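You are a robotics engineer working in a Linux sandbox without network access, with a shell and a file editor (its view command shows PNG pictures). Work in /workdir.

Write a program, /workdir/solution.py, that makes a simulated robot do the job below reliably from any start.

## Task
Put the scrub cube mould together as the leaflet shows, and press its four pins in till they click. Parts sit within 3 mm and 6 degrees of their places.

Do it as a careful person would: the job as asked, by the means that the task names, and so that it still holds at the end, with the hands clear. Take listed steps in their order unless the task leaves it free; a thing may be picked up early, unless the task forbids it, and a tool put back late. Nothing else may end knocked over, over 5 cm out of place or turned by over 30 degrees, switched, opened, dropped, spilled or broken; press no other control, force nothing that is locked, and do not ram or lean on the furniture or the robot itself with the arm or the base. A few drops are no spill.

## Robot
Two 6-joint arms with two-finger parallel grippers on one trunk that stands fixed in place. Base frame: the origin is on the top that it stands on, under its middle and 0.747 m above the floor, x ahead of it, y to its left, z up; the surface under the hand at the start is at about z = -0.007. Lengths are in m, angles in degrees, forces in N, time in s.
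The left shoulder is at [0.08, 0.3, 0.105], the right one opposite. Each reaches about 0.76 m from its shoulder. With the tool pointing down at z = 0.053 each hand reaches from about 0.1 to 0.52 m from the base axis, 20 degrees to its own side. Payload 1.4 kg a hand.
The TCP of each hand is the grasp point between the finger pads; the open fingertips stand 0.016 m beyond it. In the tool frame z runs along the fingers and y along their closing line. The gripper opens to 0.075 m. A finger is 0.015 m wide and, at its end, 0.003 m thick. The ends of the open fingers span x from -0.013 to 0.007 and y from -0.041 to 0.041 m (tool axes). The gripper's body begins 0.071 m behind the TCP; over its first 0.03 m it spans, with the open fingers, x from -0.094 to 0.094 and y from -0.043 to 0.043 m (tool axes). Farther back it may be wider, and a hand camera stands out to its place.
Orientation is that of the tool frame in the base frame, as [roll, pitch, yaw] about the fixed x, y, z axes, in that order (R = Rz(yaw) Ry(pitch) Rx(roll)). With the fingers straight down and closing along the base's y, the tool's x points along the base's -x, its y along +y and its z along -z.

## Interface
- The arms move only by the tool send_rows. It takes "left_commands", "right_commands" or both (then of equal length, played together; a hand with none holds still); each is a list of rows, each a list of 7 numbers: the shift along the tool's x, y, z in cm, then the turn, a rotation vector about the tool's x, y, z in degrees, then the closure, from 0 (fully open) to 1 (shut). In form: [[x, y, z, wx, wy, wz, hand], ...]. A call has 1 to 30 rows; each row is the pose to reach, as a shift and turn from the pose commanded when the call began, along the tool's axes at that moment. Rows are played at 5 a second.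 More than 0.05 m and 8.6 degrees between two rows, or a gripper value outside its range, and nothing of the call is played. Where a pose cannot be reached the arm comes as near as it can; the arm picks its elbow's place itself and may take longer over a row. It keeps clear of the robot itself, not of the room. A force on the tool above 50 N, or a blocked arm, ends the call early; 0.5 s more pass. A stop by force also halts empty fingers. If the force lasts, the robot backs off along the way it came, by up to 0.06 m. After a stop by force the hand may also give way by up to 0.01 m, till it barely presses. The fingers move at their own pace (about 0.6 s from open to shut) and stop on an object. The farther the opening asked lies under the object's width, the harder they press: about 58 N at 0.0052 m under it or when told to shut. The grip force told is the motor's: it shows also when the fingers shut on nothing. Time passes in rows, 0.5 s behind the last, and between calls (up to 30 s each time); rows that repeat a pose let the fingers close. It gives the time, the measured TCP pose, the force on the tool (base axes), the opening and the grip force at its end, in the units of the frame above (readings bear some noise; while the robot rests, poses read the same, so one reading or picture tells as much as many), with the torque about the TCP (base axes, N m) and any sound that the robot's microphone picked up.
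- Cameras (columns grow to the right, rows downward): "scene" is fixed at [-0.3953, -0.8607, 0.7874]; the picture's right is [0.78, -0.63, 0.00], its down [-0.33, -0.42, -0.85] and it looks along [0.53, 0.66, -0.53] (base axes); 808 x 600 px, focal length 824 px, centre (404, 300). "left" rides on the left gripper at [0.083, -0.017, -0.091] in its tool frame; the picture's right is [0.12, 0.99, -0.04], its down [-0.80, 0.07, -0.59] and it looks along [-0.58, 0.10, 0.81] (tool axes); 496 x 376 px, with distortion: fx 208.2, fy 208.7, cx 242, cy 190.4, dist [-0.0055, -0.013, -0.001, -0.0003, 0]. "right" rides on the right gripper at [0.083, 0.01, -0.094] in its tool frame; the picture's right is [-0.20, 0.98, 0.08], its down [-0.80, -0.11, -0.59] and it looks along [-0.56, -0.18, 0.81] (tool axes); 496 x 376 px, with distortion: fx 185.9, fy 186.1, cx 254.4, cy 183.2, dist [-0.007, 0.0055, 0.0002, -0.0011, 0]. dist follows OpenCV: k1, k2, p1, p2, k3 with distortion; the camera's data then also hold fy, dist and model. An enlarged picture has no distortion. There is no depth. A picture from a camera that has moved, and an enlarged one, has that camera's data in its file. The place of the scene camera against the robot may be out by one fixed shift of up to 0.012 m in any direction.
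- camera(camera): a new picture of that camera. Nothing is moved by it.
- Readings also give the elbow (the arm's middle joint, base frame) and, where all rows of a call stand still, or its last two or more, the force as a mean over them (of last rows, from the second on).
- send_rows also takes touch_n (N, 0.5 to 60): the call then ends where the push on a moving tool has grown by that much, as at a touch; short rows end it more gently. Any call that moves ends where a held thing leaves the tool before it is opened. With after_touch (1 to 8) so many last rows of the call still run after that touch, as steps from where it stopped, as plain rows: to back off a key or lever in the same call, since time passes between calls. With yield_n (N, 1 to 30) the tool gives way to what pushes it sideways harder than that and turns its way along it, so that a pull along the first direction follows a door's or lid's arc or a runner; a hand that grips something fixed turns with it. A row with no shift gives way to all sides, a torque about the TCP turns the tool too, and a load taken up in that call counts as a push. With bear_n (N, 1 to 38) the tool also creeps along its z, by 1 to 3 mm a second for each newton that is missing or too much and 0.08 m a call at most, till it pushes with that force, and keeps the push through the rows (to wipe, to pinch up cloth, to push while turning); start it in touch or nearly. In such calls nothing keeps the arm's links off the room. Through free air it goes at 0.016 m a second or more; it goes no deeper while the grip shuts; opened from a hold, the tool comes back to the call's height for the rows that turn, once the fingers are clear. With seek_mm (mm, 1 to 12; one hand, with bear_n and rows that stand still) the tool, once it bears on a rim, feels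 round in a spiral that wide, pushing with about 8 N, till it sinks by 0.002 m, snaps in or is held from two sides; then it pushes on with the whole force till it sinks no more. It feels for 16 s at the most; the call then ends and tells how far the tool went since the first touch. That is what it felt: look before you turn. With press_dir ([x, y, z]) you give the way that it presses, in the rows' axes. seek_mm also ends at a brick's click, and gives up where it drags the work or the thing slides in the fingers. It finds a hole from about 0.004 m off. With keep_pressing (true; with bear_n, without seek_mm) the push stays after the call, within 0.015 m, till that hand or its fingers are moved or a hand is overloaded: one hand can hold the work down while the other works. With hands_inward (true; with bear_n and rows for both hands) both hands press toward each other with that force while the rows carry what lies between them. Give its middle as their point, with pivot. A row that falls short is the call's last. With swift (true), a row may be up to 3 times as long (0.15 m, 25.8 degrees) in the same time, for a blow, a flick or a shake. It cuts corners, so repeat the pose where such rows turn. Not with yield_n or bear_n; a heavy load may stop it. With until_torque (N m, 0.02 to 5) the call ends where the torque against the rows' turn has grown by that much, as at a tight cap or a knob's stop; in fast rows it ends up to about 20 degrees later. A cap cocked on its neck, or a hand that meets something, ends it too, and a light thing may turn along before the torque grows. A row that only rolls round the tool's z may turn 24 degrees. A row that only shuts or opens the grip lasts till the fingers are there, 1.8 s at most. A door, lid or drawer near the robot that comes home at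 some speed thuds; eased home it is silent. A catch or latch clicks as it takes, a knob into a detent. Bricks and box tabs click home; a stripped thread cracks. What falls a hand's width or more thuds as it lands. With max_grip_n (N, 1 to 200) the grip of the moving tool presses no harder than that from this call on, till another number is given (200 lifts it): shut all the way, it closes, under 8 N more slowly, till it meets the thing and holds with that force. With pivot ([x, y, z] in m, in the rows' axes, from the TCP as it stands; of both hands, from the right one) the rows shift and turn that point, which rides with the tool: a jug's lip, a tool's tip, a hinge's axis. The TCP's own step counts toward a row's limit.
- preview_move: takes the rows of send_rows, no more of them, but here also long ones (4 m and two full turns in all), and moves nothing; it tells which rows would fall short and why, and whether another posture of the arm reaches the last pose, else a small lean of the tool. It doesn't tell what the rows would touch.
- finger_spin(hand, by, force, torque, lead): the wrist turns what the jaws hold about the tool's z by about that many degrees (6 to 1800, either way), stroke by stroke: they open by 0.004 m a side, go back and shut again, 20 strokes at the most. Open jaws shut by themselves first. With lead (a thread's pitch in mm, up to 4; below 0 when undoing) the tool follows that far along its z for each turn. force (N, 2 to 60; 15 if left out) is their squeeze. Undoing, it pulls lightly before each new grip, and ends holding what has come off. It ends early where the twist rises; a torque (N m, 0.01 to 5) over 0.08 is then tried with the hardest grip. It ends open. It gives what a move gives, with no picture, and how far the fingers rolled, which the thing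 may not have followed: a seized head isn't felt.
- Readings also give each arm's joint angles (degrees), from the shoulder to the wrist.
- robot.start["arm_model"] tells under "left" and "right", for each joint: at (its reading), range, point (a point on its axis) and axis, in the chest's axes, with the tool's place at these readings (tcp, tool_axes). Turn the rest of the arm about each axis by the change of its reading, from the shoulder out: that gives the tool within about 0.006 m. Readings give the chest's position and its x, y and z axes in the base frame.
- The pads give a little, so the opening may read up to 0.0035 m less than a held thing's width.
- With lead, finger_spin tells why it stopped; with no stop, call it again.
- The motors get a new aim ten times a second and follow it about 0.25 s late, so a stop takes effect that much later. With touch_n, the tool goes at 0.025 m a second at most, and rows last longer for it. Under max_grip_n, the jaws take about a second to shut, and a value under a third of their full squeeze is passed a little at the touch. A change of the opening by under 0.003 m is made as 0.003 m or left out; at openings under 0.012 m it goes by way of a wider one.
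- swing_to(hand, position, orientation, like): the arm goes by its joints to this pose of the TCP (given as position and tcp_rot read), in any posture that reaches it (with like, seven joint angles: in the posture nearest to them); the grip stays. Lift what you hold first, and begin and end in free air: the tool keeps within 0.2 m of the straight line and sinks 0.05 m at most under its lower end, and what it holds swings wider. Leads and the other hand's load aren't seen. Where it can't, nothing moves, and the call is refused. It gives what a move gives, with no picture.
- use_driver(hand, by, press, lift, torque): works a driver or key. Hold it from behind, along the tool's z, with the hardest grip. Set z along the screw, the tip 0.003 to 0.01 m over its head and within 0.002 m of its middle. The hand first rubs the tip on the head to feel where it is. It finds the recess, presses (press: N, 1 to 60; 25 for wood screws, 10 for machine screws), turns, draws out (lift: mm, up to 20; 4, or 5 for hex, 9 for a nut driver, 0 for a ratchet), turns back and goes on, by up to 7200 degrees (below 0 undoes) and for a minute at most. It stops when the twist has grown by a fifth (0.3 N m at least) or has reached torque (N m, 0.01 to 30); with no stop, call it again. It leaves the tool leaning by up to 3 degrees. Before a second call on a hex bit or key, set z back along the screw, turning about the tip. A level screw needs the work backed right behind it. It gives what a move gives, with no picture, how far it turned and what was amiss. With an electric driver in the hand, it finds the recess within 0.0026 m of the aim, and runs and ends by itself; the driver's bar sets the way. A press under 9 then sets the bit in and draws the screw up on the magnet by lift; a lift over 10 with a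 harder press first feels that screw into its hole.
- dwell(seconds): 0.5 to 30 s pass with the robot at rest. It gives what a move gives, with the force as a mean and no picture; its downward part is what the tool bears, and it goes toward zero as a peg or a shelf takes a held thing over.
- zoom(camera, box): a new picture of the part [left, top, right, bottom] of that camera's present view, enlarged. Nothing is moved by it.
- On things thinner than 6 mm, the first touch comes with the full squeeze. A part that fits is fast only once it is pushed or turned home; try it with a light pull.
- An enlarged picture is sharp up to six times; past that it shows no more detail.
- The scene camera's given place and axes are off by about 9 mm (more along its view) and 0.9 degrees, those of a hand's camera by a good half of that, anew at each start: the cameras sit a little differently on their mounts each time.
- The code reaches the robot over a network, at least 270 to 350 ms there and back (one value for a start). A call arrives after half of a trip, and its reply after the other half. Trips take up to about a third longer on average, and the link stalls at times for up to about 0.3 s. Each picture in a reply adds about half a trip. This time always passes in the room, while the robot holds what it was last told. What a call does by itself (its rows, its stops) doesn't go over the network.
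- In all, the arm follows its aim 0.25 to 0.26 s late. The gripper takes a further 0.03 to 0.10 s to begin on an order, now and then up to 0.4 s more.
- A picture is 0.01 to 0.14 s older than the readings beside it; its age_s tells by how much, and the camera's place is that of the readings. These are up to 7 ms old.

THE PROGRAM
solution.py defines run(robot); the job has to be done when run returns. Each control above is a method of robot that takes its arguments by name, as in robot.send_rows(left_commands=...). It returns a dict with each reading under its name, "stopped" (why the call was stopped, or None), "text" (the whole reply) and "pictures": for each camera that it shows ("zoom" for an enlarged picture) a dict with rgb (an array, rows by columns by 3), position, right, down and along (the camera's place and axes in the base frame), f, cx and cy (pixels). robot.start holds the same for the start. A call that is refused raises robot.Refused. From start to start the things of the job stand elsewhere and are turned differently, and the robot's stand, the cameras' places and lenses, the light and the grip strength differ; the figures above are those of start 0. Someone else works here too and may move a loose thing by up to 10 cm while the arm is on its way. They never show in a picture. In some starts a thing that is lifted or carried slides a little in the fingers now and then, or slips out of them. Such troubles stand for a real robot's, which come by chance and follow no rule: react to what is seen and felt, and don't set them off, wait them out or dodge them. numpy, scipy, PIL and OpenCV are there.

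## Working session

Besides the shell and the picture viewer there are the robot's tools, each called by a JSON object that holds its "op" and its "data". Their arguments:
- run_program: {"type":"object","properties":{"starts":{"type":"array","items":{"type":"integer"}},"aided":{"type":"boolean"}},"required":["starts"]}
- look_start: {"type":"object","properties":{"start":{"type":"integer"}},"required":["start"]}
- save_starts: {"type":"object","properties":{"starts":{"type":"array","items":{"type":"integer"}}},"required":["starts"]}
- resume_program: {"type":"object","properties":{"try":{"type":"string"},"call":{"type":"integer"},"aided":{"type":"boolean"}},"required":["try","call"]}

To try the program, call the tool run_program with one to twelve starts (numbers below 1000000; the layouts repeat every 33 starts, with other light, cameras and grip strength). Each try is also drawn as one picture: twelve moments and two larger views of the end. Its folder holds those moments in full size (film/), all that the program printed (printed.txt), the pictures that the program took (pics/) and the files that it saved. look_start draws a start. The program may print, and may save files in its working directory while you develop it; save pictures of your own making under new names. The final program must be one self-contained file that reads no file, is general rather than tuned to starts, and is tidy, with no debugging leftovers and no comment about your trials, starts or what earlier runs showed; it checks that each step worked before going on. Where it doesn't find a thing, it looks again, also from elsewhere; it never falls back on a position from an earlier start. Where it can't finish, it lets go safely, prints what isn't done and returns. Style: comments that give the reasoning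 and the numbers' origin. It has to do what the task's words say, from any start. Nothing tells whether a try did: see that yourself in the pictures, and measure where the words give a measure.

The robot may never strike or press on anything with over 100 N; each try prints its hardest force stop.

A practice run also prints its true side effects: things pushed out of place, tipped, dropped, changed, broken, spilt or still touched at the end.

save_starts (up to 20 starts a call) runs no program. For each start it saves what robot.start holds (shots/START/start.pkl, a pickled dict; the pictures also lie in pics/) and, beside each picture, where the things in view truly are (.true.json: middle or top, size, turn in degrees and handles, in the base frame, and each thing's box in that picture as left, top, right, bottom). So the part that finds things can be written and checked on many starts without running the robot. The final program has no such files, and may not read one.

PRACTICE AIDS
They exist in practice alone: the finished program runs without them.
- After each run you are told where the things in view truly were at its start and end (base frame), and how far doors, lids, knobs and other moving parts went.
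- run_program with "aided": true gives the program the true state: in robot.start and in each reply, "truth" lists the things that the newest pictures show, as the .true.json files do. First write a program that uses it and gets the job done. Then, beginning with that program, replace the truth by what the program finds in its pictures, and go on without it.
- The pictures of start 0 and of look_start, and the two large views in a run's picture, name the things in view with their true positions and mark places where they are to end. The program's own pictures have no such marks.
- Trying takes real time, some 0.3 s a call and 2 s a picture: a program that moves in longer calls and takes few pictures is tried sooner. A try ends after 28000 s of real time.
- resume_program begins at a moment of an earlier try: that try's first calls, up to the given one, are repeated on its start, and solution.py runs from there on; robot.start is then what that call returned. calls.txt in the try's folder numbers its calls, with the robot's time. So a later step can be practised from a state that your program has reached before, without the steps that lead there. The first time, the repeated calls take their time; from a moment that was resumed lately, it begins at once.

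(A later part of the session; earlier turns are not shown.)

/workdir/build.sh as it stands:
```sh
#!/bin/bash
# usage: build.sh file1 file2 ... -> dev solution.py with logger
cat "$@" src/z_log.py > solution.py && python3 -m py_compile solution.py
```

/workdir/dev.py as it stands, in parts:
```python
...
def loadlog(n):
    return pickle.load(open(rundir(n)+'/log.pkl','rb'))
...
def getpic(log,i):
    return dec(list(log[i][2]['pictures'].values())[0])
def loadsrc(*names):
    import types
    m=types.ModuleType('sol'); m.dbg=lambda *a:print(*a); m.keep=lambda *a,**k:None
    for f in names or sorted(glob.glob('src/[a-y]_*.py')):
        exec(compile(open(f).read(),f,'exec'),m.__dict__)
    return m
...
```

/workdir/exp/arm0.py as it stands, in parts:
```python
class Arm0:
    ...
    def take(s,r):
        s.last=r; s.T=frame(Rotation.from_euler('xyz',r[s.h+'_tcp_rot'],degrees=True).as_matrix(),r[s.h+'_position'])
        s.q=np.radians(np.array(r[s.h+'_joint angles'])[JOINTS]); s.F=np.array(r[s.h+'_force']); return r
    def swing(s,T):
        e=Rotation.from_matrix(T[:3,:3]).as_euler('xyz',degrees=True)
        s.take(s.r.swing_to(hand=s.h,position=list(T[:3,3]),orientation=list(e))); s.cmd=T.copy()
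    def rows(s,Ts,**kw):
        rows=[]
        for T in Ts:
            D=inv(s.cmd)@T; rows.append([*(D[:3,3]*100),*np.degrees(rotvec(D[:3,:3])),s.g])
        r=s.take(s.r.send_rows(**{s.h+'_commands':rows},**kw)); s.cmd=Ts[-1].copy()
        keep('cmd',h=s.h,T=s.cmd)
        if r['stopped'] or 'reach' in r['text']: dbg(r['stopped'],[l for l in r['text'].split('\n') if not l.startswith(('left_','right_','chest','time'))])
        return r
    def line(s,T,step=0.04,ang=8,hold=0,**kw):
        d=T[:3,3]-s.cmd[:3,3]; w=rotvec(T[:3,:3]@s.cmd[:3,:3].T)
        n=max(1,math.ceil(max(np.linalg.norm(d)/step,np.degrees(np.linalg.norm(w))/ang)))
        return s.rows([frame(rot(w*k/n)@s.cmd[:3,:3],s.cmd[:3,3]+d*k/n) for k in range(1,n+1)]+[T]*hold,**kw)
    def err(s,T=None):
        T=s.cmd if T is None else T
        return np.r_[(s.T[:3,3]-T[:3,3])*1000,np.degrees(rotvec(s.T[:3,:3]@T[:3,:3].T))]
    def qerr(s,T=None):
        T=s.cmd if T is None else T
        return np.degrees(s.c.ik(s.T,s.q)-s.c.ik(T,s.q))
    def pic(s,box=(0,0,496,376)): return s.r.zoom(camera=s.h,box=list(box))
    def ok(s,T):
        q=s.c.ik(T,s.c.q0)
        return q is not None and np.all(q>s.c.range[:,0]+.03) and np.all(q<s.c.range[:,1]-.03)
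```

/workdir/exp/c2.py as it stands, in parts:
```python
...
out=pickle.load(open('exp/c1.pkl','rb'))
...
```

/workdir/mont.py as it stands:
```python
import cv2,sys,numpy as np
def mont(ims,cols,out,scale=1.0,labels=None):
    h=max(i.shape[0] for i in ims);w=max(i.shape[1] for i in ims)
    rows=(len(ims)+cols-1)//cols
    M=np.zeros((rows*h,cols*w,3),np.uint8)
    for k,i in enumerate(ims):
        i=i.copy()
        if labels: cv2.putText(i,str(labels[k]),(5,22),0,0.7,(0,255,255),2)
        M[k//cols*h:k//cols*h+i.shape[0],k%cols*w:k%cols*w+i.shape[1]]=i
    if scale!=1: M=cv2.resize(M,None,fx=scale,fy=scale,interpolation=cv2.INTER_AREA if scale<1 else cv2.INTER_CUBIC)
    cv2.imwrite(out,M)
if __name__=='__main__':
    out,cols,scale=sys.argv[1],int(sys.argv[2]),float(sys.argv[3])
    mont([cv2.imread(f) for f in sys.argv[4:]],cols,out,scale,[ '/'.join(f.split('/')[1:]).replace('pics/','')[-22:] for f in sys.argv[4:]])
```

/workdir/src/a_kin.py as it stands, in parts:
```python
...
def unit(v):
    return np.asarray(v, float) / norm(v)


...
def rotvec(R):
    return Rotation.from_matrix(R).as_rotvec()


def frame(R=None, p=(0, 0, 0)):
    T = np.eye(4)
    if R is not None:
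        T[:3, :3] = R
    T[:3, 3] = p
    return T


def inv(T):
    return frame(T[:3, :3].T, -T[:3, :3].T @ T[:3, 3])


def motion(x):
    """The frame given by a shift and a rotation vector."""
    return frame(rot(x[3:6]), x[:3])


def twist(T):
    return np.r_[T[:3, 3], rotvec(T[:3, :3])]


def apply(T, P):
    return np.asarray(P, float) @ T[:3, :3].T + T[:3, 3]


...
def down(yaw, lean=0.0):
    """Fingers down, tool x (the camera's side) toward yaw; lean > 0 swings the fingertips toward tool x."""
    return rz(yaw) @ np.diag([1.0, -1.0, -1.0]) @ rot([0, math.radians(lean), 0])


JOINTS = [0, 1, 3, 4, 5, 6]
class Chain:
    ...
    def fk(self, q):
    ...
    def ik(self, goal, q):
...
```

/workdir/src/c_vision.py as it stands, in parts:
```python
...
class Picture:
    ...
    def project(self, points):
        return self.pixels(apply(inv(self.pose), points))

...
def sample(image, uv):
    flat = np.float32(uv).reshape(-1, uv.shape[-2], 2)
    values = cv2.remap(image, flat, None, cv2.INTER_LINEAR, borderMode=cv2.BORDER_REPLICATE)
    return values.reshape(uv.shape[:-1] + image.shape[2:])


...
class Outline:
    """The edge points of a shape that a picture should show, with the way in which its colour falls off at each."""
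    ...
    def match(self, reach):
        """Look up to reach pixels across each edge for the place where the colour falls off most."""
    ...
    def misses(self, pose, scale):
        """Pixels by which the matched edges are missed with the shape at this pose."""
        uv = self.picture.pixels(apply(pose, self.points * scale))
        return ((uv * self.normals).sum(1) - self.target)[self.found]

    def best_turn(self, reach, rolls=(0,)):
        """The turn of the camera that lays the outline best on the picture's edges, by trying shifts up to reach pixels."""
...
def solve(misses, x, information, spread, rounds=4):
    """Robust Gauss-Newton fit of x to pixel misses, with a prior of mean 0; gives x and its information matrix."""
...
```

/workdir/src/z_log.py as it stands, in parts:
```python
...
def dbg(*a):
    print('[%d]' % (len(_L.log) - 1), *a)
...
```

View /workdir/v/m.png

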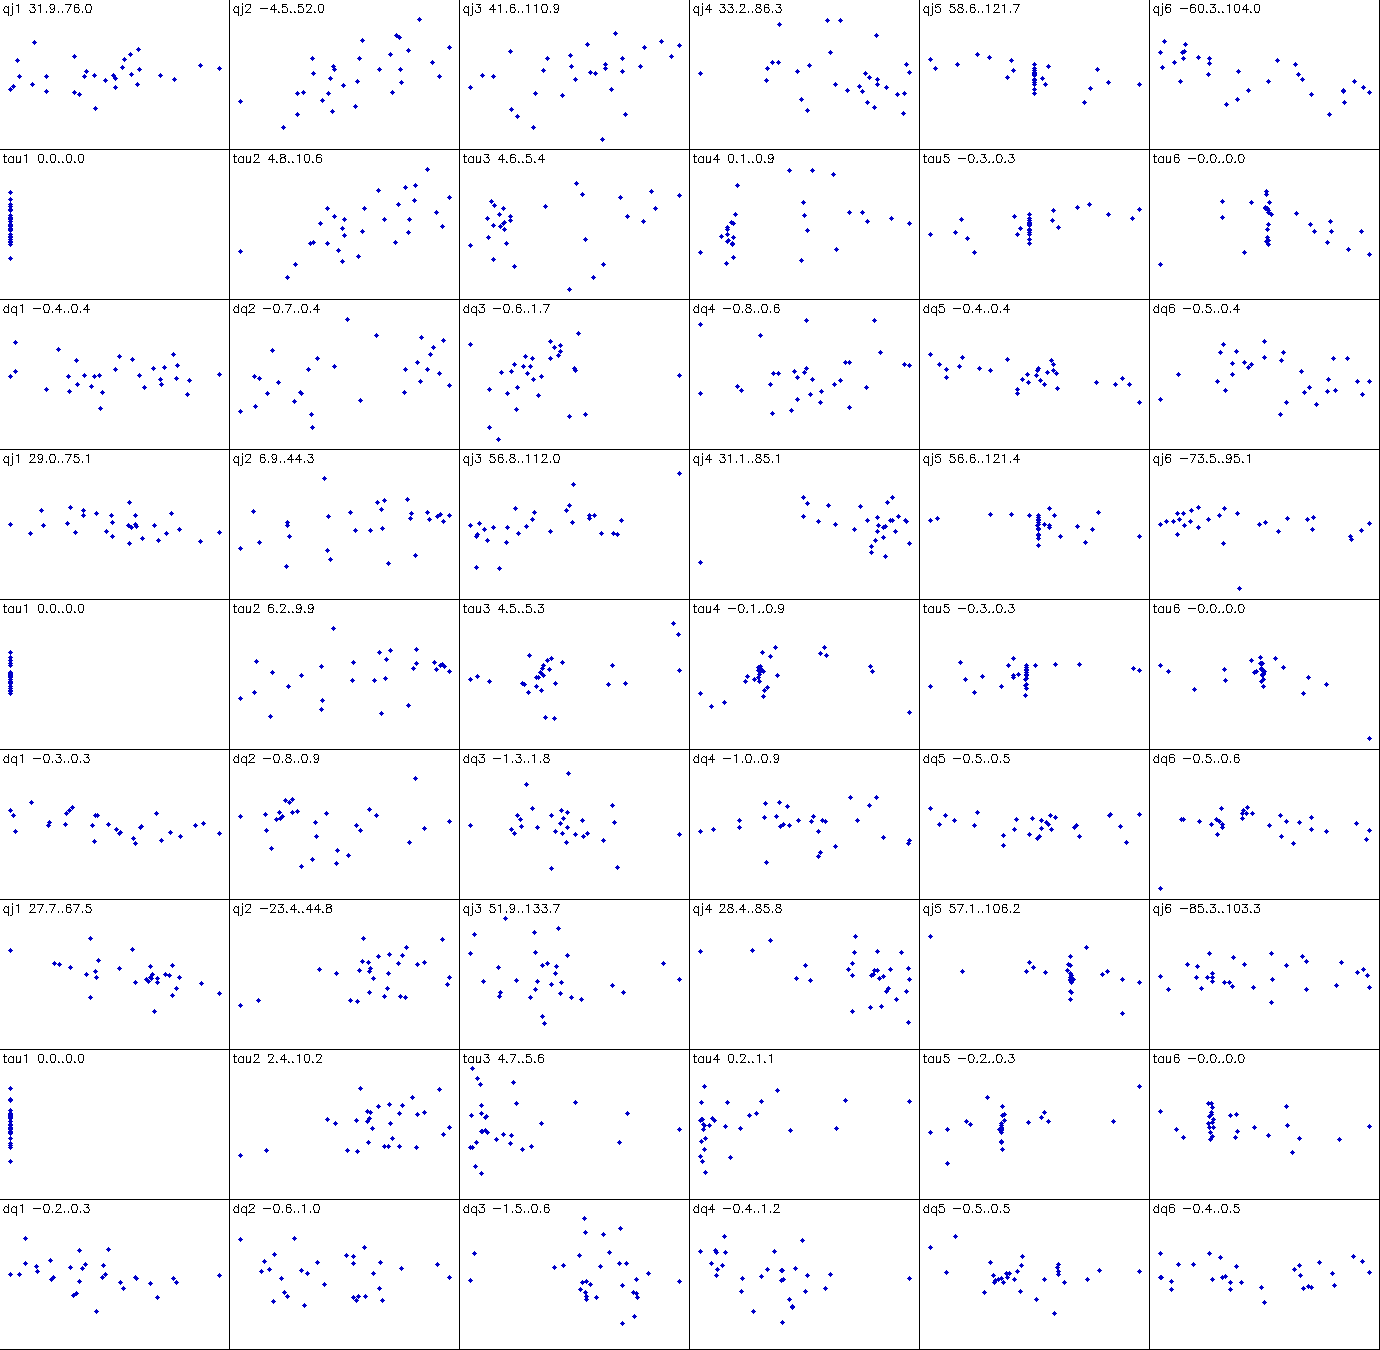

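```bash
cd /workdir && cat > exp/c5.py <<'E'
import sys; sys.path.insert(0,'.')
exec(open('exp/c2.py').read().split("if __name__")[0])
for run,o in out.items():
  for h in['left','right']:
    c=Chain(o['start'],h); rec=[a for a in o['rec'] if a['h']==h]
    E=np.array([twist(inv(a['T'])@c.fk(np.radians(np.array(a['r'][h+'_joint angles'])[JOINTS]))[0])*U for a in rec])
    M=np.array([twist(inv(inv(rec[0]['T'])@rec[0]['told'])@inv(a['T'])@a['told'])*U for a in rec])
    print(E.mean(0),E.std(0),M.std(0),np.abs(M-np.median(M,0)).max(0))
E
python3 exp/c5.py
cat > exp/e3.py <<'E'

def run(robot):
    L,R=Arm0(robot,'left'),Arm0(robot,'right')
    ty=[t for t in robot.start['truth'] if t['name']=='mould side tray'][0]['centre'][1]
    B=np.array([0.295,ty-0.25,0.013])
    a=L; a.swing(frame(down(150),(0.27,0.12,0.13))); a.g=1
    T0=frame(down(90),B+[0,0,0.06])
    a.line(T0); dbg('arrive',a.qerr(),a.err()); a.pic()
    for k in range(3): a.take(robot.dwell(seconds=1.0)); dbg('dwell',a.qerr(),a.err(),a.F)
    for ax in range(3):
        for d in [1,2,3,4,5,6,5,4,3,2,1,0]:
            T=T0.copy(); T[ax,3]+=d*0.001; a.rows([T]); dbg('step',ax,d,a.qerr(),a.err(T0),a.F)
            if d%3==0: a.pic()
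    rng=np.random.default_rng(0)
    for mode in range(3):
      for trial in range(3):
        T=T0@motion(np.r_[rng.normal(0,0.004,3),rng.normal(0,0.02,3)]); q=a.c.ik(T,a.q)
        a.rows([T]); dbg('go',a.qerr(),a.err())
        qc=q.copy()
        for it in range(3):
            if mode==0:
                qc-=np.radians(a.qerr(T)); a.rows([a.c.fk(qc)[0]])
            else:
                if it: qc-=0.7*np.radians(a.qerr(T))
                amp=np.radians([.5,.7,.7,.8,.5,.6])*[1,1,-1,1,1,1]
                seq=[1.3,-1.15,1,-.85,.7,-.55,.4,-.2,0] if mode==1 else [1,1,-.8,-.8,.6,.6,-.45,-.45,.3,.3,0]
                a.rows([a.c.fk(qc+amp*k)[0] for k in seq])
            dbg(' mode',mode,a.qerr(T),a.err(T),a.F)
        a.pic()
E
./build.sh src/a_kin.py exp/arm0.py exp/e3.py
```

```text
[-0.1   0.09  0.09  0.    0.01 -0.01] [0.29 0.28 0.29 0.05 0.04 0.05] [0.16 0.19 0.18 0.08 0.05 0.05] [0.33 0.48 0.3  0.15 0.1  0.09]
[-0.   -0.11  0.01 -0.01  0.01  0.01] [0.28 0.27 0.24 0.06 0.05 0.05] [0.14 0.17 0.16 0.07 0.04 0.05] [0.33 0.41 0.32 0.13 0.08 0.11]
[-0.02 -0.02  0.07 -0.   -0.01 -0.  ] [0.21 0.24 0.22 0.05 0.05 0.04] [0.15 0.14 0.17 0.08 0.04 0.03] [0.4  0.33 0.52 0.16 0.09 0.08]
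[-0.03  0.11  0.13 -0.01  0.01  0.01] [0.26 0.21 0.27 0.05 0.05 0.05] [0.16 0.19 0.15 0.06 0.05 0.04] [0.33 0.49 0.42 0.14 0.09 0.09]
[-0.05  0.11 -0.11  0.   -0.01  0.  ] [0.3  0.24 0.27 0.05 0.05 0.07] [0.19 0.15 0.16 0.06 0.05 0.06] [0.36 0.32 0.43 0.16 0.16 0.11]
[-0.11  0.01 -0.19  0.    0.    0.01] [0.26 0.25 0.28 0.05 0.05 0.06] [0.17 0.19 0.14 0.05 0.04 0.04] [0.39 0.46 0.3  0.1  0.1  0.1 ]
```

{"op": "run_program", "data": {"starts": [12], "aided": true}}

```text
start 12: the program ran to its end; ended at 131 s after 99 calls; force stops 0; side effects: none; picture: runs/007_start12/film.png
truly, at the start (base frame, m): side wall middle [0.37, 0.227, 0.026], turned -94.0 degrees; side wall middle [0.413, 0.224, 0.026], turned 86.0 degrees; long divider middle [0.284, 0.234, 0.026], turned -94.0 degrees; long divider middle [0.327, 0.23, 0.026], turned -94.0 degrees; end wall middle [0.34, -0.33, 0.021], turned 84.0 degrees; end wall middle [0.388, -0.336, 0.021], turned 84.0 degrees; cross divider middle [0.211, -0.316, 0.021], turned 84.0 degrees; cross divider middle [0.254, -0.321, 0.021], turned 102.0 degrees; cross divider middle [0.296, -0.325, 0.021], turned 84.0 degrees; locking pin middle [0.191, 0.31, 0.007], turned 172.0 degrees; locking pin middle [0.295, 0.36, 0.011], turned 26.0 degrees; locking pin middle [0.234, 0.212, 0.032], turned -94.0 degrees; locking pin middle [0.23, 0.162, 0.032], turned -94.0 degrees; mould end tray middle [0.3, -0.326, 0.007], turned -96.0 degrees; mould side tray middle [0.324, 0.23, 0.012], turned -94.0 degrees; card pack middle [0.611, -0.301, 0.013], turned -97.0 degrees
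truly, at the end (base frame, m): side wall middle [0.37, 0.227, 0.026], turned -94.0 degrees; side wall middle [0.413, 0.224, 0.026], turned 86.0 degrees; long divider middle [0.284, 0.234, 0.026], turned -94.0 degrees; long divider middle [0.327, 0.23, 0.026], turned -94.0 degrees; end wall middle [0.34, -0.33, 0.021], turned 84.0 degrees; end wall middle [0.388, -0.336, 0.021], turned 84.0 degrees; cross divider middle [0.211, -0.316, 0.021], turned 84.0 degrees; cross divider middle [0.254, -0.321, 0.021], turned 102.0 degrees; cross divider middle [0.296, -0.325, 0.021], turned 84.0 degrees; locking pin middle [0.191, 0.31, 0.007], turned 172.0 degrees; locking pin middle [0.295, 0.36, 0.011], turned 26.0 degrees; locking pin middle [0.23, 0.162, 0.032], turned -94.0 degrees; mould base middle [0.292, -0.023, 0.007], turned -94.0 degrees; mould end tray middle [0.3, -0.326, 0.007], turned -96.0 degrees; card pack middle [0.611, -0.301, 0.013], turned -97.0 degrees; ribbon reel middle [0.555, -0.454, 0.012], turned -48.0 degrees
```

```bash
cd /workdir; sed 's/  */ /g' runs/007_start12/printed.txt | cut -c1-150
```

```text
[2] arrive [ 0.13 -0.81 0.88 -0.34 0.06 0.33] [-1.8 1.1 1.8 -0.2 -0.2 0.2]
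[4] dwell [ 0.13 -0.85 0.89 -0.32 0.06 0.33] [-1.9 1.2 2. -0.2 -0.2 0.2] [-0.5 2.8 -0.6]
[5] dwell [ 0.13 -0.85 0.89 -0.32 0.06 0.33] [-1.9 1.2 2. -0.2 -0.2 0.2] [-1.5 2.6 -1.4]
[6] dwell [ 0.13 -0.85 0.89 -0.32 0.06 0.33] [-1.9 1.2 2. -0.2 -0.2 0.2] [-1.4 2.3 -0.5]
[7] step 0 1 [ 0.2 -0.77 0.73 -0.32 0.01 0.4 ] [-1.1 0.3 2.1 -0.3 -0.2 0.2] [-1.9 1.3 -1.7]
[8] step 0 2 [ 0.22 -0.68 0.39 -0.21 0.04 0.32] [ 0.4 -0.5 2.9 -0.4 -0.3 0.1] [-1.4 1.3 0.1]
[9] step 0 3 [ 0.26 -0.58 0.43 -0.26 0.09 0.36] [ 1.3 -0.6 2.1 -0.3 -0.3 0.1] [-0.8 1.8 -0.9]
[11] step 0 4 [ 0.25 -0.58 0.68 -0.51 0.09 0.25] [ 2.4 -0.6 1. -0.3 -0.3 0. ] [-5.4 7.4 -2. ]
[12] step 0 5 [ 0.26 -0.52 0.49 -0.38 0.09 0.26] [ 3.5 -0.8 1.4 -0.3 -0.3 0. ] [-2.4 2.2 -0.4]
[13] step 0 6 [ 0.23 -0.64 0.58 -0.44 0.03 0.23] [ 4.5 -0.7 1.8 -0.4 -0.3 0. ] [-2.2 1.8 0.2]
[15] step 0 5 [ 0.16 -0.49 0.3 -0.31 0.03 0.06] [ 4.3 -0.9 1.9 -0.4 -0.3 -0.1] [-1.4 0.5 -0.6]
[16] step 0 4 [ 0.27 -0.27 -0.01 -0.22 0.03 -0.03] [ 3.2 -2. 1.7 -0.4 -0.3 -0.3] [0.2 0.6 0.3]
[17] step 0 3 [ 0.03 -0.3 0.35 -0.32 0.06 -0.16] [ 3.1 -0.1 0.5 -0.2 -0.2 -0.2] [ 1.2 -0.7 0.6]
[19] step 0 2 [-0.06 -0.16 0.25 -0.22 0.03 -0.26] [ 2.6 0.3 0. -0.1 -0.1 -0.2] [ 1. -1.5 0.8]
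[20] step 0 1 [ 0.04 0.16 0.15 -0.15 0.11 -0.16] [ 1.1 0.1 -1.7 0.2 -0. -0.2] [ 2.5 -2. 1.6]
[21] step 0 0 [-0.12 0.15 0.24 -0.03 -0. -0.22] [ 0.3 1.3 -1.9 0.3 0.2 -0.1] [ 1.8 -1.2 1. ]
[23] step 1 1 [-0.23 0.36 0.19 0.01 -0.12 -0.12] [ 0.5 2.6 -3.1 0.4 0.4 0.1] [-3.2 3.5 -1.7]
[24] step 1 2 [-0.03 0.43 -0.07 0.13 -0.03 -0.03] [-0.2 2.5 -2.5 0.4 0.3 0. ] [ 0.9 -3.4 0.7]
[25] step 1 3 [ 0.05 0.52 -0.09 0.16 0.02 0.05] [-0.6 3.3 -2.9 0.5 0.3 0. ] [ 1.3 -2.1 0.9]
[27] step 1 4 [ 0.08 0.54 -0.15 0.2 0.02 0.18] [-0.8 4.1 -2.8 0.5 0.3 0.1] [ 2.5 -2. 0. ]
[28] step 1 5 [ 0.1 0.13 0.33 0.03 -0.03 0.2 ] [-1.7 5.9 -2.1 0.4 0.3 0.1] [ 1.2 -2.7 0.8]
[29] step 1 6 [ 0.24 0.13 0.57 -0.2 -0.03 0.24] [-2.5 6.4 -3.1 0.4 0.3 0. ] [ 4.8 -6.5 2.2]
[31] step 1 5 [ 0.1 -0.04 0.89 -0.26 0.02 0.2 ] [-2.1 6.9 -3.2 0.5 0.3 0.1] [-1. 0.5 -0.4]
[32] step 1 4 [ 0.09 -0.19 0.76 -0.34 0.02 0.19] [-1.5 5.1 -1.8 0.2 0.1 0.1] [-0.8 0.8 -1.2]
[33] step 1 3 [ 0.07 -0.46 0.88 -0.56 0.03 0.07] [-1. 3.7 -0.7 -0.1 -0.1 0. ] [-1. 1.4 -1.2]
[35] step 1 2 [-0. -0.66 0.93 -0.63 0. 0. ] [-0.5 2.8 0.4 -0.3 -0.2 0. ] [-2.2 2.3 0.1]
[36] step 1 1 [ 0. -0.57 0.63 -0.51 -0.05 -0.09] [-0.2 1.1 1. -0.4 -0.2 -0.1] [-1.7 3.3 -1.6]
[37] step 1 0 [-0.05 -0.56 0.55 -0.44 -0.05 -0.15] [ 0.2 0.3 1.3 -0.4 -0.2 -0.1] [-0.9 3.1 -0.4]
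[39] step 2 1 [-0.05 -0.5 0.52 -0.47 -0.05 -0.15] [ 0.3 0.1 2. -0.4 -0.2 -0.1] [-1. 3. -1.4]
[40] step 2 2 [-0.04 -0.39 0.22 -0.19 0. -0.14] [ 0.4 0.1 3.6 -0.3 -0.2 -0.1] [-6.1 8.9 -3.1]
[41] step 2 3 [-0.07 -0.49 0.58 -0.67 -0.02 -0.17] [ 0.8 -0.3 3.6 -0.5 -0.3 -0.1] [-0.2 0.8 0.1]
[43] step 2 4 [-0.15 -0.4 0.43 -0.38 0. -0.15] [ 1. 0.6 4.8 -0.3 -0.2 0. ] [-2.2 4.3 -1.9]
[44] step 2 5 [-0.12 -0.28 0.1 -0.17 0. -0.12] [ 1. 0.1 6.4 -0.3 -0.2 0. ] [-2.5 5.1 -2.5]
[45] step 2 6 [-0.08 -0.38 0.46 -0.58 0.03 -0.08] [ 1. -0.2 6.4 -0.4 -0.3 0. ] [-1.3 2.2 0.1]
[47] step 2 5 [-0.08 -0.37 0.23 -0.35 0.03 -0.08] [ 1. -0.2 6.4 -0.4 -0.3 0. ] [-0.3 1.6 -1. ]
[48] step 2 4 [-0.1 -0.32 0. -0.18 0.03 -0.1 ] [ 1.2 -0.3 6. -0.4 -0.3 0. ] [0.1 1.2 0.2]
[49] step 2 3 [-0.08 -0.47 0.28 -0.17 0. -0.08] [ 0.4 0.5 4.9 -0.3 -0.2 0. ] [ 0.6 -0.3 -0.3]
[51] step 2 2 [-0.05 -0.47 0.18 -0.06 0.01 -0.05] [ 0.2 0.4 4.4 -0.3 -0.2 0. ] [0.2 0.3 0.7]
[52] step 2 1 [ 0.01 -0.32 -0.16 0.12 0. -0.09] [ 0.2 -0.3 3.8 -0.3 -0.2 -0.1] [1.2 0.5 1.5]
[53] step 2 0 [-0.04 -0.31 -0.19 0.28 -0.02 -0.14] [ 0.2 0.3 2.9 -0.2 -0.1 -0.1] [ 0.5 0.3 -0.3]
[55] go [ 0.13 0.32 -0.26 0.14 0.27 0.14] [ 0.03 -0.4 -0.94 0.31 -0.12 0.01]
[56] mode 0 [-0.02 0.36 -0.19 0.22 0.16 0.1 ] [ 0.23 0.6 -1.44 0.41 0.08 0.11] [0.4 0.2 0. ]
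[57] mode 0 [-0.08 0.15 -0.02 0.01 -0.37 0.03] [-0.47 -0.2 -1.04 -0.08 0.38 0.11] [ 0.3 0.4 -0.1]
[58] mode 0 [ 0.02 0.02 0.01 -0.05 -0.12 -0.17] [-0.17 -0.4 -0.24 -0.09 0.08 -0.19] [ 1.7 -2.4 -0.3]
[60] go [ 0.09 0.6 -0.21 -0.02 -0.17 0.05] [-0.59 -1.22 -3.21 0.21 0.35 -0.05]
[61] mode 0 [ 0. 0.51 -0.18 0.18 -0.2 0.06] [-0.69 -0.12 -2.61 0.31 0.45 0.05] [ 0.1 -1.2 -0.3]
[62] mode 0 [ 0.03 -0.26 -0.16 0.08 0.19 0.08] [ 0.51 -0.22 2.49 -0.19 -0.35 0.06] [ 0.9 -1.3 -0.3]
[63] mode 0 [ 0.03 -0.41 -0.01 0.04 0.04 -0.21] [ 0.11 -0.12 2.79 -0.29 -0.25 -0.24] [ 4.6 -6.3 0.5]
[65] go [-0.01 -0.72 0.63 -0.63 0.09 0.04] [ 0.48 -0.2 2.12 -0.57 -0.47 0.05]
[66] mode 0 [ 0.02 0.32 -0.52 0.55 0.05 0.06] [-0.22 0.3 0.22 0.33 0.14 0.04] [ 2.4 -2.1 -0.9]
[67] mode 0 [-0.09 0.38 -0.56 0.48 0.14 -0.05] [ 0.98 0.5 -0.08 0.33 0.04 0.04] [-0.6 1.3 -0.3]
[68] mode 0 [-0.07 0.31 0.25 -0.33 -0.14 -0.03] [ 0.18 -0.1 -3.28 0.12 0.24 0.04] [ 2.7 -3.5 1.2]
[70] go [ 0.28 0.6 -0.47 -0.06 0.37 0.18] [ 0.23 -2.15 -2.11 0.27 -0.27 -0.1 ]
[71] mode 1 [-0.04 0.18 0.03 -0.15 0.01 0.26] [ 0.23 -0.15 -1.41 0.07 0.04 0.29] [ 2.6 -2.8 0.3]
[72] mode 1 [ 0.02 -0.19 -0.07 0.03 -0.08 0.01] [-0.17 -0.45 1.49 -0.23 -0.06 -0.01] [-1.5 1. -1.1]
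[73] mode 1 [-0.11 0.09 0.35 -0.2 0.12 -0.12] [ 0.63 1.25 -2.01 0.27 0.03 -0.01] [ 1.3 -3.2 0.1]
[75] go [-0.07 0.97 -1.31 1.03 -0.1 -0.11] [ 0.62 -0.51 -0.77 0.52 0.45 -0.04]
[76] mode 1 [ 0.06 -0.15 0.67 -0.47 -0.04 0.02] [-0.88 0.39 -1.87 0.02 0.06 -0.04] [-2. 2.6 -0.8]
[77] mode 1 [-0.12 0.1 -0.33 0.27 -0.04 -0.17] [ 0.82 0.29 0.73 0.02 0.06 -0.04] [-0.3 0.5 -0.9]
[78] mode 1 [ 0.17 0.12 -0.13 0.13 0.24 0.13] [-0.48 -0.31 -0.07 0.22 -0.14 -0.04] [-4.9 8.6 -2.5]
[80] go [ 0.01 -0.94 1.33 -1.09 0.28 0.22] [ 0.24 0.74 0.66 -0.45 -0.62 0.21]
[81] mode 1 [-0.08 0.14 0.57 -0.31 0.04 0.13] [-0.16 1.34 -3.24 0.36 0.18 0.21] [-0.4 -0.4 -0.4]
[82] mode 1 [ 0. 0.04 -0.4 0.23 -0.06 -0.19] [ 0.34 -0.66 1.36 -0.14 -0.02 -0.19] [-0.2 -0.6 0. ]
[83] mode 1 [ 0.04 -0.01 0.03 0.01 0.05 0.05] [-0.26 0.04 -0.04 0.06 -0.02 0.01] [ 0.6 -1.9 0.6]
[85] go [ 0.19 0.47 -0.18 0.23 0.23 0.4 ] [-1.08 0.02 -2.16 0.57 0.09 0.21]
[86] mode 2 [-0.07 -0.04 0.48 -0.16 0.06 -0.06] [-0.18 1.52 -1.66 0.27 0.1 0.01] [-0.4 0.7 -0.1]
[87] mode 2 [-0.07 0.19 -0.1 -0.15 -0.31 -0.17] [ 0.32 -0.98 -1.06 -0.23 0.22 -0.09] [ 2.2 -2.8 0.9]
[88] mode 2 [ 0.11 0.41 -0.68 0.43 0.23 0.33] [ 0.12 -0.78 0.24 0.27 -0.1 0.22] [ 0.5 -1. 0.5]
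[90] go [-0.18 0.13 -0.16 -0.18 -0.18 -0.14] [ 1.37 -0.68 -0.44 -0.28 0.04 0.04]
[91] mode 2 [ 0.2 0.21 0.09 0.09 -0. 0.05] [-1.63 -0.08 -1.64 0.33 0.21 -0.15] [-4.2 7.9 -3.1]
[92] mode 2 [-0.13 -0.21 0.01 -0.4 0.03 0.1 ] [ 1.67 -0.88 1.06 -0.49 -0.35 0.23] [ 3.3 -3.9 0.8]
[93] mode 2 [ 0.04 -0.09 0.28 -0.07 0.05 -0.12] [-0.43 0.62 -0.44 0.12 0.02 -0.16] [-0.4 1. -0.3]
[95] go [ 0.08 0.44 0.04 0.08 0.04 -0.27] [-0.56 0.39 -2.97 0.5 0.28 -0.35]
[96] mode 2 [-0.01 0.18 -0.31 0.34 0.04 0.14] [-0.06 0.29 0.23 0.2 0.08 0.15] [-0.6 1.5 -0.9]
[97] mode 2 [-0.02 -0.14 0.28 -0.38 -0.02 -0.17] [ 0.44 -0.31 -0.37 -0.21 -0.11 -0.15] [-2.6 2.5 -0.3]
[98] mode 2 [ 0.01 -0.13 1.1 -0.7 -0.04 0.06] [-1.16 1.39 -3.77 0.2 0.18 0.05] [ 1.9 -1.7 0.7]
wall 138 cpu 0 calls 100
 
```

```bash
cd /workdir && cat > exp/c6.py <<'E'
import sys; sys.path.insert(0,'.')
exec(open('exp/c2.py').read().split("if __name__")[0])
o=out['006_start12']; Tb=o['Tb']; s=o['s']
log,notes=loadlog(sys.argv[1]); h='left'; c=Chain(log[0][2],h); D=None; first=None
for i,l in enumerate(log):
    if l[0]!='zoom': continue
    p=Picture(getpic(log,i)); r=[x[2] for x in log[:i] if h+'_position' in x[2]][-1]
    T=frame(Rotation.from_euler('xyz',r[h+'_tcp_rot'],degrees=True).as_matrix(),r[h+'_position']); w=r[h+'_gripper_width']/2
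    for sg in(-1,1):
        P=np.array([(x,sg*(w+y),z) for x,y,z in [(.01,-.006,.024),(.01,.009,.024),(.015,-.006,-.07),(.015,.04,-.06),(-.06,-.06,-.07),(-.06,.04,-.07)]])
        cv2.fillConvexPoly(p.hidden,cv2.convexHull(np.int32(p.project(apply(T,P)))),1)
    pose=inv(p.pose)@Tb
    if D is None: D,sc=Outline(p,BASE,pose,s).best_turn(24,np.arange(-4.5,5,1.5)); M=inv(T)@p.told
    pose=D@pose
    for reach in (12,8,5,3,2):
        ol=Outline(p,BASE,pose,s).match(reach)
        x,I=solve(lambda x:ol.misses(pose@motion(x),s),np.zeros(6),np.diag(1/np.r_[[.02]*3,[.1]*3]**2),reach/2.5); pose=pose@motion(x)
    D=pose@inv(Tb)@p.pose
    Tt=Tb@inv(pose)@inv(M); cmd=[n[2]['T'] for n in notes if n[0]<i][-1]; Tp=p.told@inv(M)
    if first is None: first=(cmd,T,Tt,Tp)
    d=lambda A,B:np.r_[A[:3,3]-B[:3,3],rotvec(A[:3,:3]@B[:3,:3].T)]*U
    print(i,'cmd',d(cmd,first[0])[:3],'read',d(T,first[1])[:3],'told-read',(d(Tp,first[3])-d(T,first[1]))[:3],'true-told',d(Tt,first[2])-d(Tp,first[3]))
E
python3 exp/c6.py 7 | sed 's/  */ /g'
```

```text
3 cmd [0. 0. 0.] read [0. 0. 0.] told-read [0. 0. 0.] true-told [0. 0. 0. 0. 0. 0.]
10 cmd [3. 0. 0.] read [ 3.1 -1.7 0.3] told-read [ 0.15 -0.04 -0.09] true-told [-1.2 -0.84 -0.02 -0.02 0.03 -0.22]
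14 cmd [6. 0. 0.] read [ 6.3 -1.8 0. ] told-read [ 0.3 -0.08 -0.01] true-told [-1.55 -1.03 -0.17 -0.05 0.01 -0.28]
18 cmd [3. 0. 0.] read [ 4.9 -1.2 -1.3] told-read [ 0.04 -0.1 0.15] true-told [-0.66 -0.57 -0.2 0.02 0.04 -0.16]
22 cmd [0. 0. 0.] read [ 2.1 0.2 -3.7] told-read [-0.52 -0.52 -0.26] true-told [ 0.15 0.25 -0.27 0.05 0.03 -0.04]
26 cmd [0. 3. 0.] read [ 1.2 2.2 -4.7] told-read [ 0.18 -0.12 0.06] true-told [-0.87 -0.4 -0.34 0.08 0.02 -0.15]
30 cmd [0. 6. 0.] read [-0.7 5.3 -4.9] told-read [ 0.26 0.41 -0.35] true-told [-1.31 -0.79 0. 0.07 -0.02 -0.23]
34 cmd [0. 3. 0.] read [ 0.8 2.6 -2.5] told-read [0.39 0.24 0.04] true-told [-0.96 -0.76 0.13 0.01 -0.06 -0.17]
38 cmd [0. 0. 0.] read [ 2. -0.8 -0.5] told-read [ 0.25 -0.25 0.12] true-told [ 0.14 0.01 -0.09 0. -0.05 -0.05]
42 cmd [0. 0. 3.] read [ 2.6 -1.4 1.8] told-read [-0.06 -0.01 -0.21] true-told [ 0.15 -0.08 0.06 0.01 -0.03 -0.07]
46 cmd [0. 0. 6.] read [ 2.8 -1.3 4.6] told-read [-0. 0.27 0.01] true-told [-0.08 -0.55 -0.12 0.03 -0.03 -0.05]
50 cmd [0. 0. 3.] read [ 2.2 -0.6 3.1] told-read [0.31 0.07 0.01] true-told [-0.29 -0.33 0.08 0.08 0.02 -0.07]
54 cmd [0. 0. 0.] read [ 2. -0.8 1.1] told-read [ 0.01 0.11 -0.16] true-told [ 0.03 0.09 0.14 0.07 0. -0.03]
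59 cmd [-0.33 0.53 0.86] read [ 1.1 -1. -4.6] told-read [ 0.02 0.03 -0.3 ] true-told [-0.25 -0.09 -0.22 0.04 0.03 -0.1 ]
64 cmd [4.52 6.81 6.15] read [5.7 4. 3.8] told-read [ 0.25 0.33 -0.48] true-told [-1.58 -0.92 -0.03 0.09 0.06 -0.31]
69 cmd [-2.12 -9.88 2.74] read [ 1.1 -10.5 -0.1] told-read [-0.17 0.52 -0.3 ] true-told [ 0.04 0.09 -0.34 0.17 -0.04 -0.07]
74 cmd [4.13 2.06 0.46] read [ 6.6 1.8 -3.3] told-read [-0.12 -0.24 -0.12] true-told [-0.48 -0.28 0.03 -0.01 -0.02 -0.11]
79 cmd [0.41 3.15 3.78] read [1.7 2.2 1.1] told-read [ 0.99 -0.32 0.24] true-told [-0.85 -0.14 -0.21 0.06 -0.03 -0.15]
84 cmd [-0.97 -4.5 1.95] read [ 0.7 -5.1 -1.2] told-read [-0.09 0.14 0.2 ] true-told [-0.75 -0.78 -0.34 0.02 0.01 -0.19]
89 cmd [-0.62 -2.98 -1.22] read [ 1.4 -4.5 -4.7] told-read [ 0.17 0.03 -0.17] true-told [-0.71 -0.75 -0.07 -0.02 -0.04 -0.18]
94 cmd [ 3.09 6.07 -0.64] read [ 4.5 4.9 -3.3] told-read [0.3 0.21 0.09] true-told [-0.89 -0.98 -0.4 -0.15 -0.02 -0.2 ]
99 cmd [ 4.99 7.22 -1.33] read [ 5.9 7.5 -7. ] told-read [-0.14 -0.04 0.06] true-told [-0.73 -0.21 -0.18 0.04 0.06 -0.19]
```

```bash
cd /workdir
cat > exp/e4.py <<'E'

def run(robot):
    L,R=Arm0(robot,'left'),Arm0(robot,'right')
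    R.swing(frame(down(90),(0.06,-0.6,0.15)))
    s=robot.start['pictures']['scene']
    def z6(P,k=6):
        d=np.array(P)-s['position']; z=d@s['along']
        u,v=s['cx']+s['f']*(d@s['right'])/z, s['cy']+s['f']*(d@s['down'])/z; w,h=404/k,300/k
        robot.zoom(camera='scene',box=[u-w,v-h,u+w,v+h])
    B=np.array([0.26,0.04,0.015]); v=unit(B-s['position']); P=B+v*(0.11-B[2])/v[2]
    rt=unit(np.cross(v,[0,0,1])); dn=np.cross(v,rt)
    L.swing(frame(down(140),(0.27,0.1,0.14)))
    for Rm in [np.c_[-rt,np.cross(dn,-rt),dn],np.c_[-v,np.cross(dn,-v),dn]]:
        T=frame(Rm,P); dbg(L.ok(T))
        for g in (0,1):
            L.g=g; L.line(T,hold=3); z6(apply(T,[-0.02,0,-0.035]),4.5); L.pic(); dbg(L.last['left_gripper_width'])
        z6(apply(T,[-0.02,0,-0.1]),1.8)
E
./build.sh src/a_kin.py exp/arm0.py exp/e4.py
```

```text
(no output)
```

{"op": "run_program", "data": {"starts": [4], "aided": true}}

```text
start 4: the program ran to its end; ended at 19 s after 16 calls; force stops 0; side effects: none; picture: runs/008_start4/film.png
truly, at the start (base frame, m): side wall middle [0.377, 0.325, 0.025], turned -95.0 degrees; side wall middle [0.42, 0.322, 0.025], turned 85.0 degrees; long divider middle [0.29, 0.332, 0.025], turned -95.0 degrees; long divider middle [0.333, 0.329, 0.025], turned -95.0 degrees; end wall middle [0.338, -0.186, 0.02], turned 89.0 degrees; end wall middle [0.387, -0.186, 0.02], turned 89.0 degrees; cross divider middle [0.206, -0.184, 0.02], turned 89.0 degrees; cross divider middle [0.25, -0.185, 0.02], turned 89.0 degrees; cross divider middle [0.293, -0.185, 0.02], turned 89.0 degrees; locking pin middle [0.268, 0.359, 0.011], turned 175.0 degrees; locking pin middle [0.275, 0.466, 0.009], turned 42.0 degrees; locking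 pin middle [0.224, 0.33, 0.032], turned 56.0 degrees; locking pin middle [0.235, 0.26, 0.032], turned -95.0 degrees; mould side tray middle [0.33, 0.329, 0.012], turned -95.0 degrees; mould end tray middle [0.297, -0.185, 0.007], turned -91.0 degrees; card pack middle [0.601, -0.253, 0.014], turned -75.0 degrees
truly, at the end (base frame, m): side wall middle [0.377, 0.325, 0.025], turned -95.0 degrees; side wall middle [0.42, 0.322, 0.025], turned 85.0 degrees; long divider middle [0.29, 0.332, 0.025], turned -95.0 degrees; long divider middle [0.333, 0.329, 0.025], turned -95.0 degrees; end wall middle [0.338, -0.186, 0.02], turned 89.0 degrees; end wall middle [0.387, -0.186, 0.02], turned 89.0 degrees; cross divider middle [0.206, -0.184, 0.02], turned 89.0 degrees; cross divider middle [0.25, -0.185, 0.02], turned 89.0 degrees; cross divider middle [0.293, -0.185, 0.02], turned 89.0 degrees; locking pin middle [0.268, 0.359, 0.011], turned 175.0 degrees; locking pin middle [0.275, 0.466, 0.009], turned 42.0 degrees; locking pin middle [0.224, 0.33, 0.032], turned 56.0 degrees; locking pin middle [0.235, 0.26, 0.032], turned -95.0 degrees; mould base middle [0.298, 0.076, 0.006], turned -95.0 degrees; mould end tray middle [0.297, -0.185, 0.007], turned -91.0 degrees; mould side tray middle [0.33, 0.329, 0.012], turned -95.0 degrees
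```

```bash
cd /workdir && cut -c1-200 runs/008_start4/printed.txt | head; cat > exp/g3.py <<'E'
import sys; sys.path.insert(0,'.')
from dev import *
S=loadsrc(); globals().update({k:v for k,v in S.__dict__.items() if k[0]!='_'})
log,notes=loadlog(8)
idx=[i for i,l in enumerate(log) if l[0]=='zoom' and l[1]['camera']=='scene']
def rect(p,O,U,V,ur,vr,res):
    u=np.arange(ur[0],ur[1],res);v=np.arange(vr[0],vr[1],res)
    P=np.array(O)+u[None,:,None]*np.array(U)+v[:,None,None]*np.array(V)
    out=np.uint8(255*(np.clip(sample(p.rgb,p.project(P)),0,255)/255)**0.5)[:,:,::-1].copy()
    for k in range(int(ur[0]*1000)+1,int(ur[1]*1000)):
        x=int(round((k/1000-ur[0])/res))
        if k%10==0: cv2.putText(out,str(k),(x+2,22),0,.4,(0,0,255)); out[::4,x]=(0,0,255)
    for k in range(int(vr[0]*1000)+1,int(vr[1]*1000)):
        y=int(round((k/1000-vr[0])/res))
        if k%10==0: cv2.putText(out,str(k),(2,y-2),0,.4,(0,0,255)); out[y,::4]=(0,0,255)
    return out
ims=[]
for n,ax,ur in[(1,0,(-.105,.035)),(3,1,(-.08,.08)),(4,1,(-.05,.05))]:
    i=idx[n]; p=Picture(getpic(log,i)); T=[k[2]['T'] for k in notes if k[0]<i][-1]
    ims.append(rect(p,T[:3,3],T[:3,ax],T[:3,2],ur,(-.11,.035),0.0002))
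cv2.imwrite('v/m.png',np.hstack(ims))
E
python3 exp/g3.py
```

```text
[2] True
[5] 0.075
[8] 0.0
[9] True
[12] 0.0749
[15] 0.0
wall 23 cpu 0 calls 17
                                                                                                                                                                                                        
```

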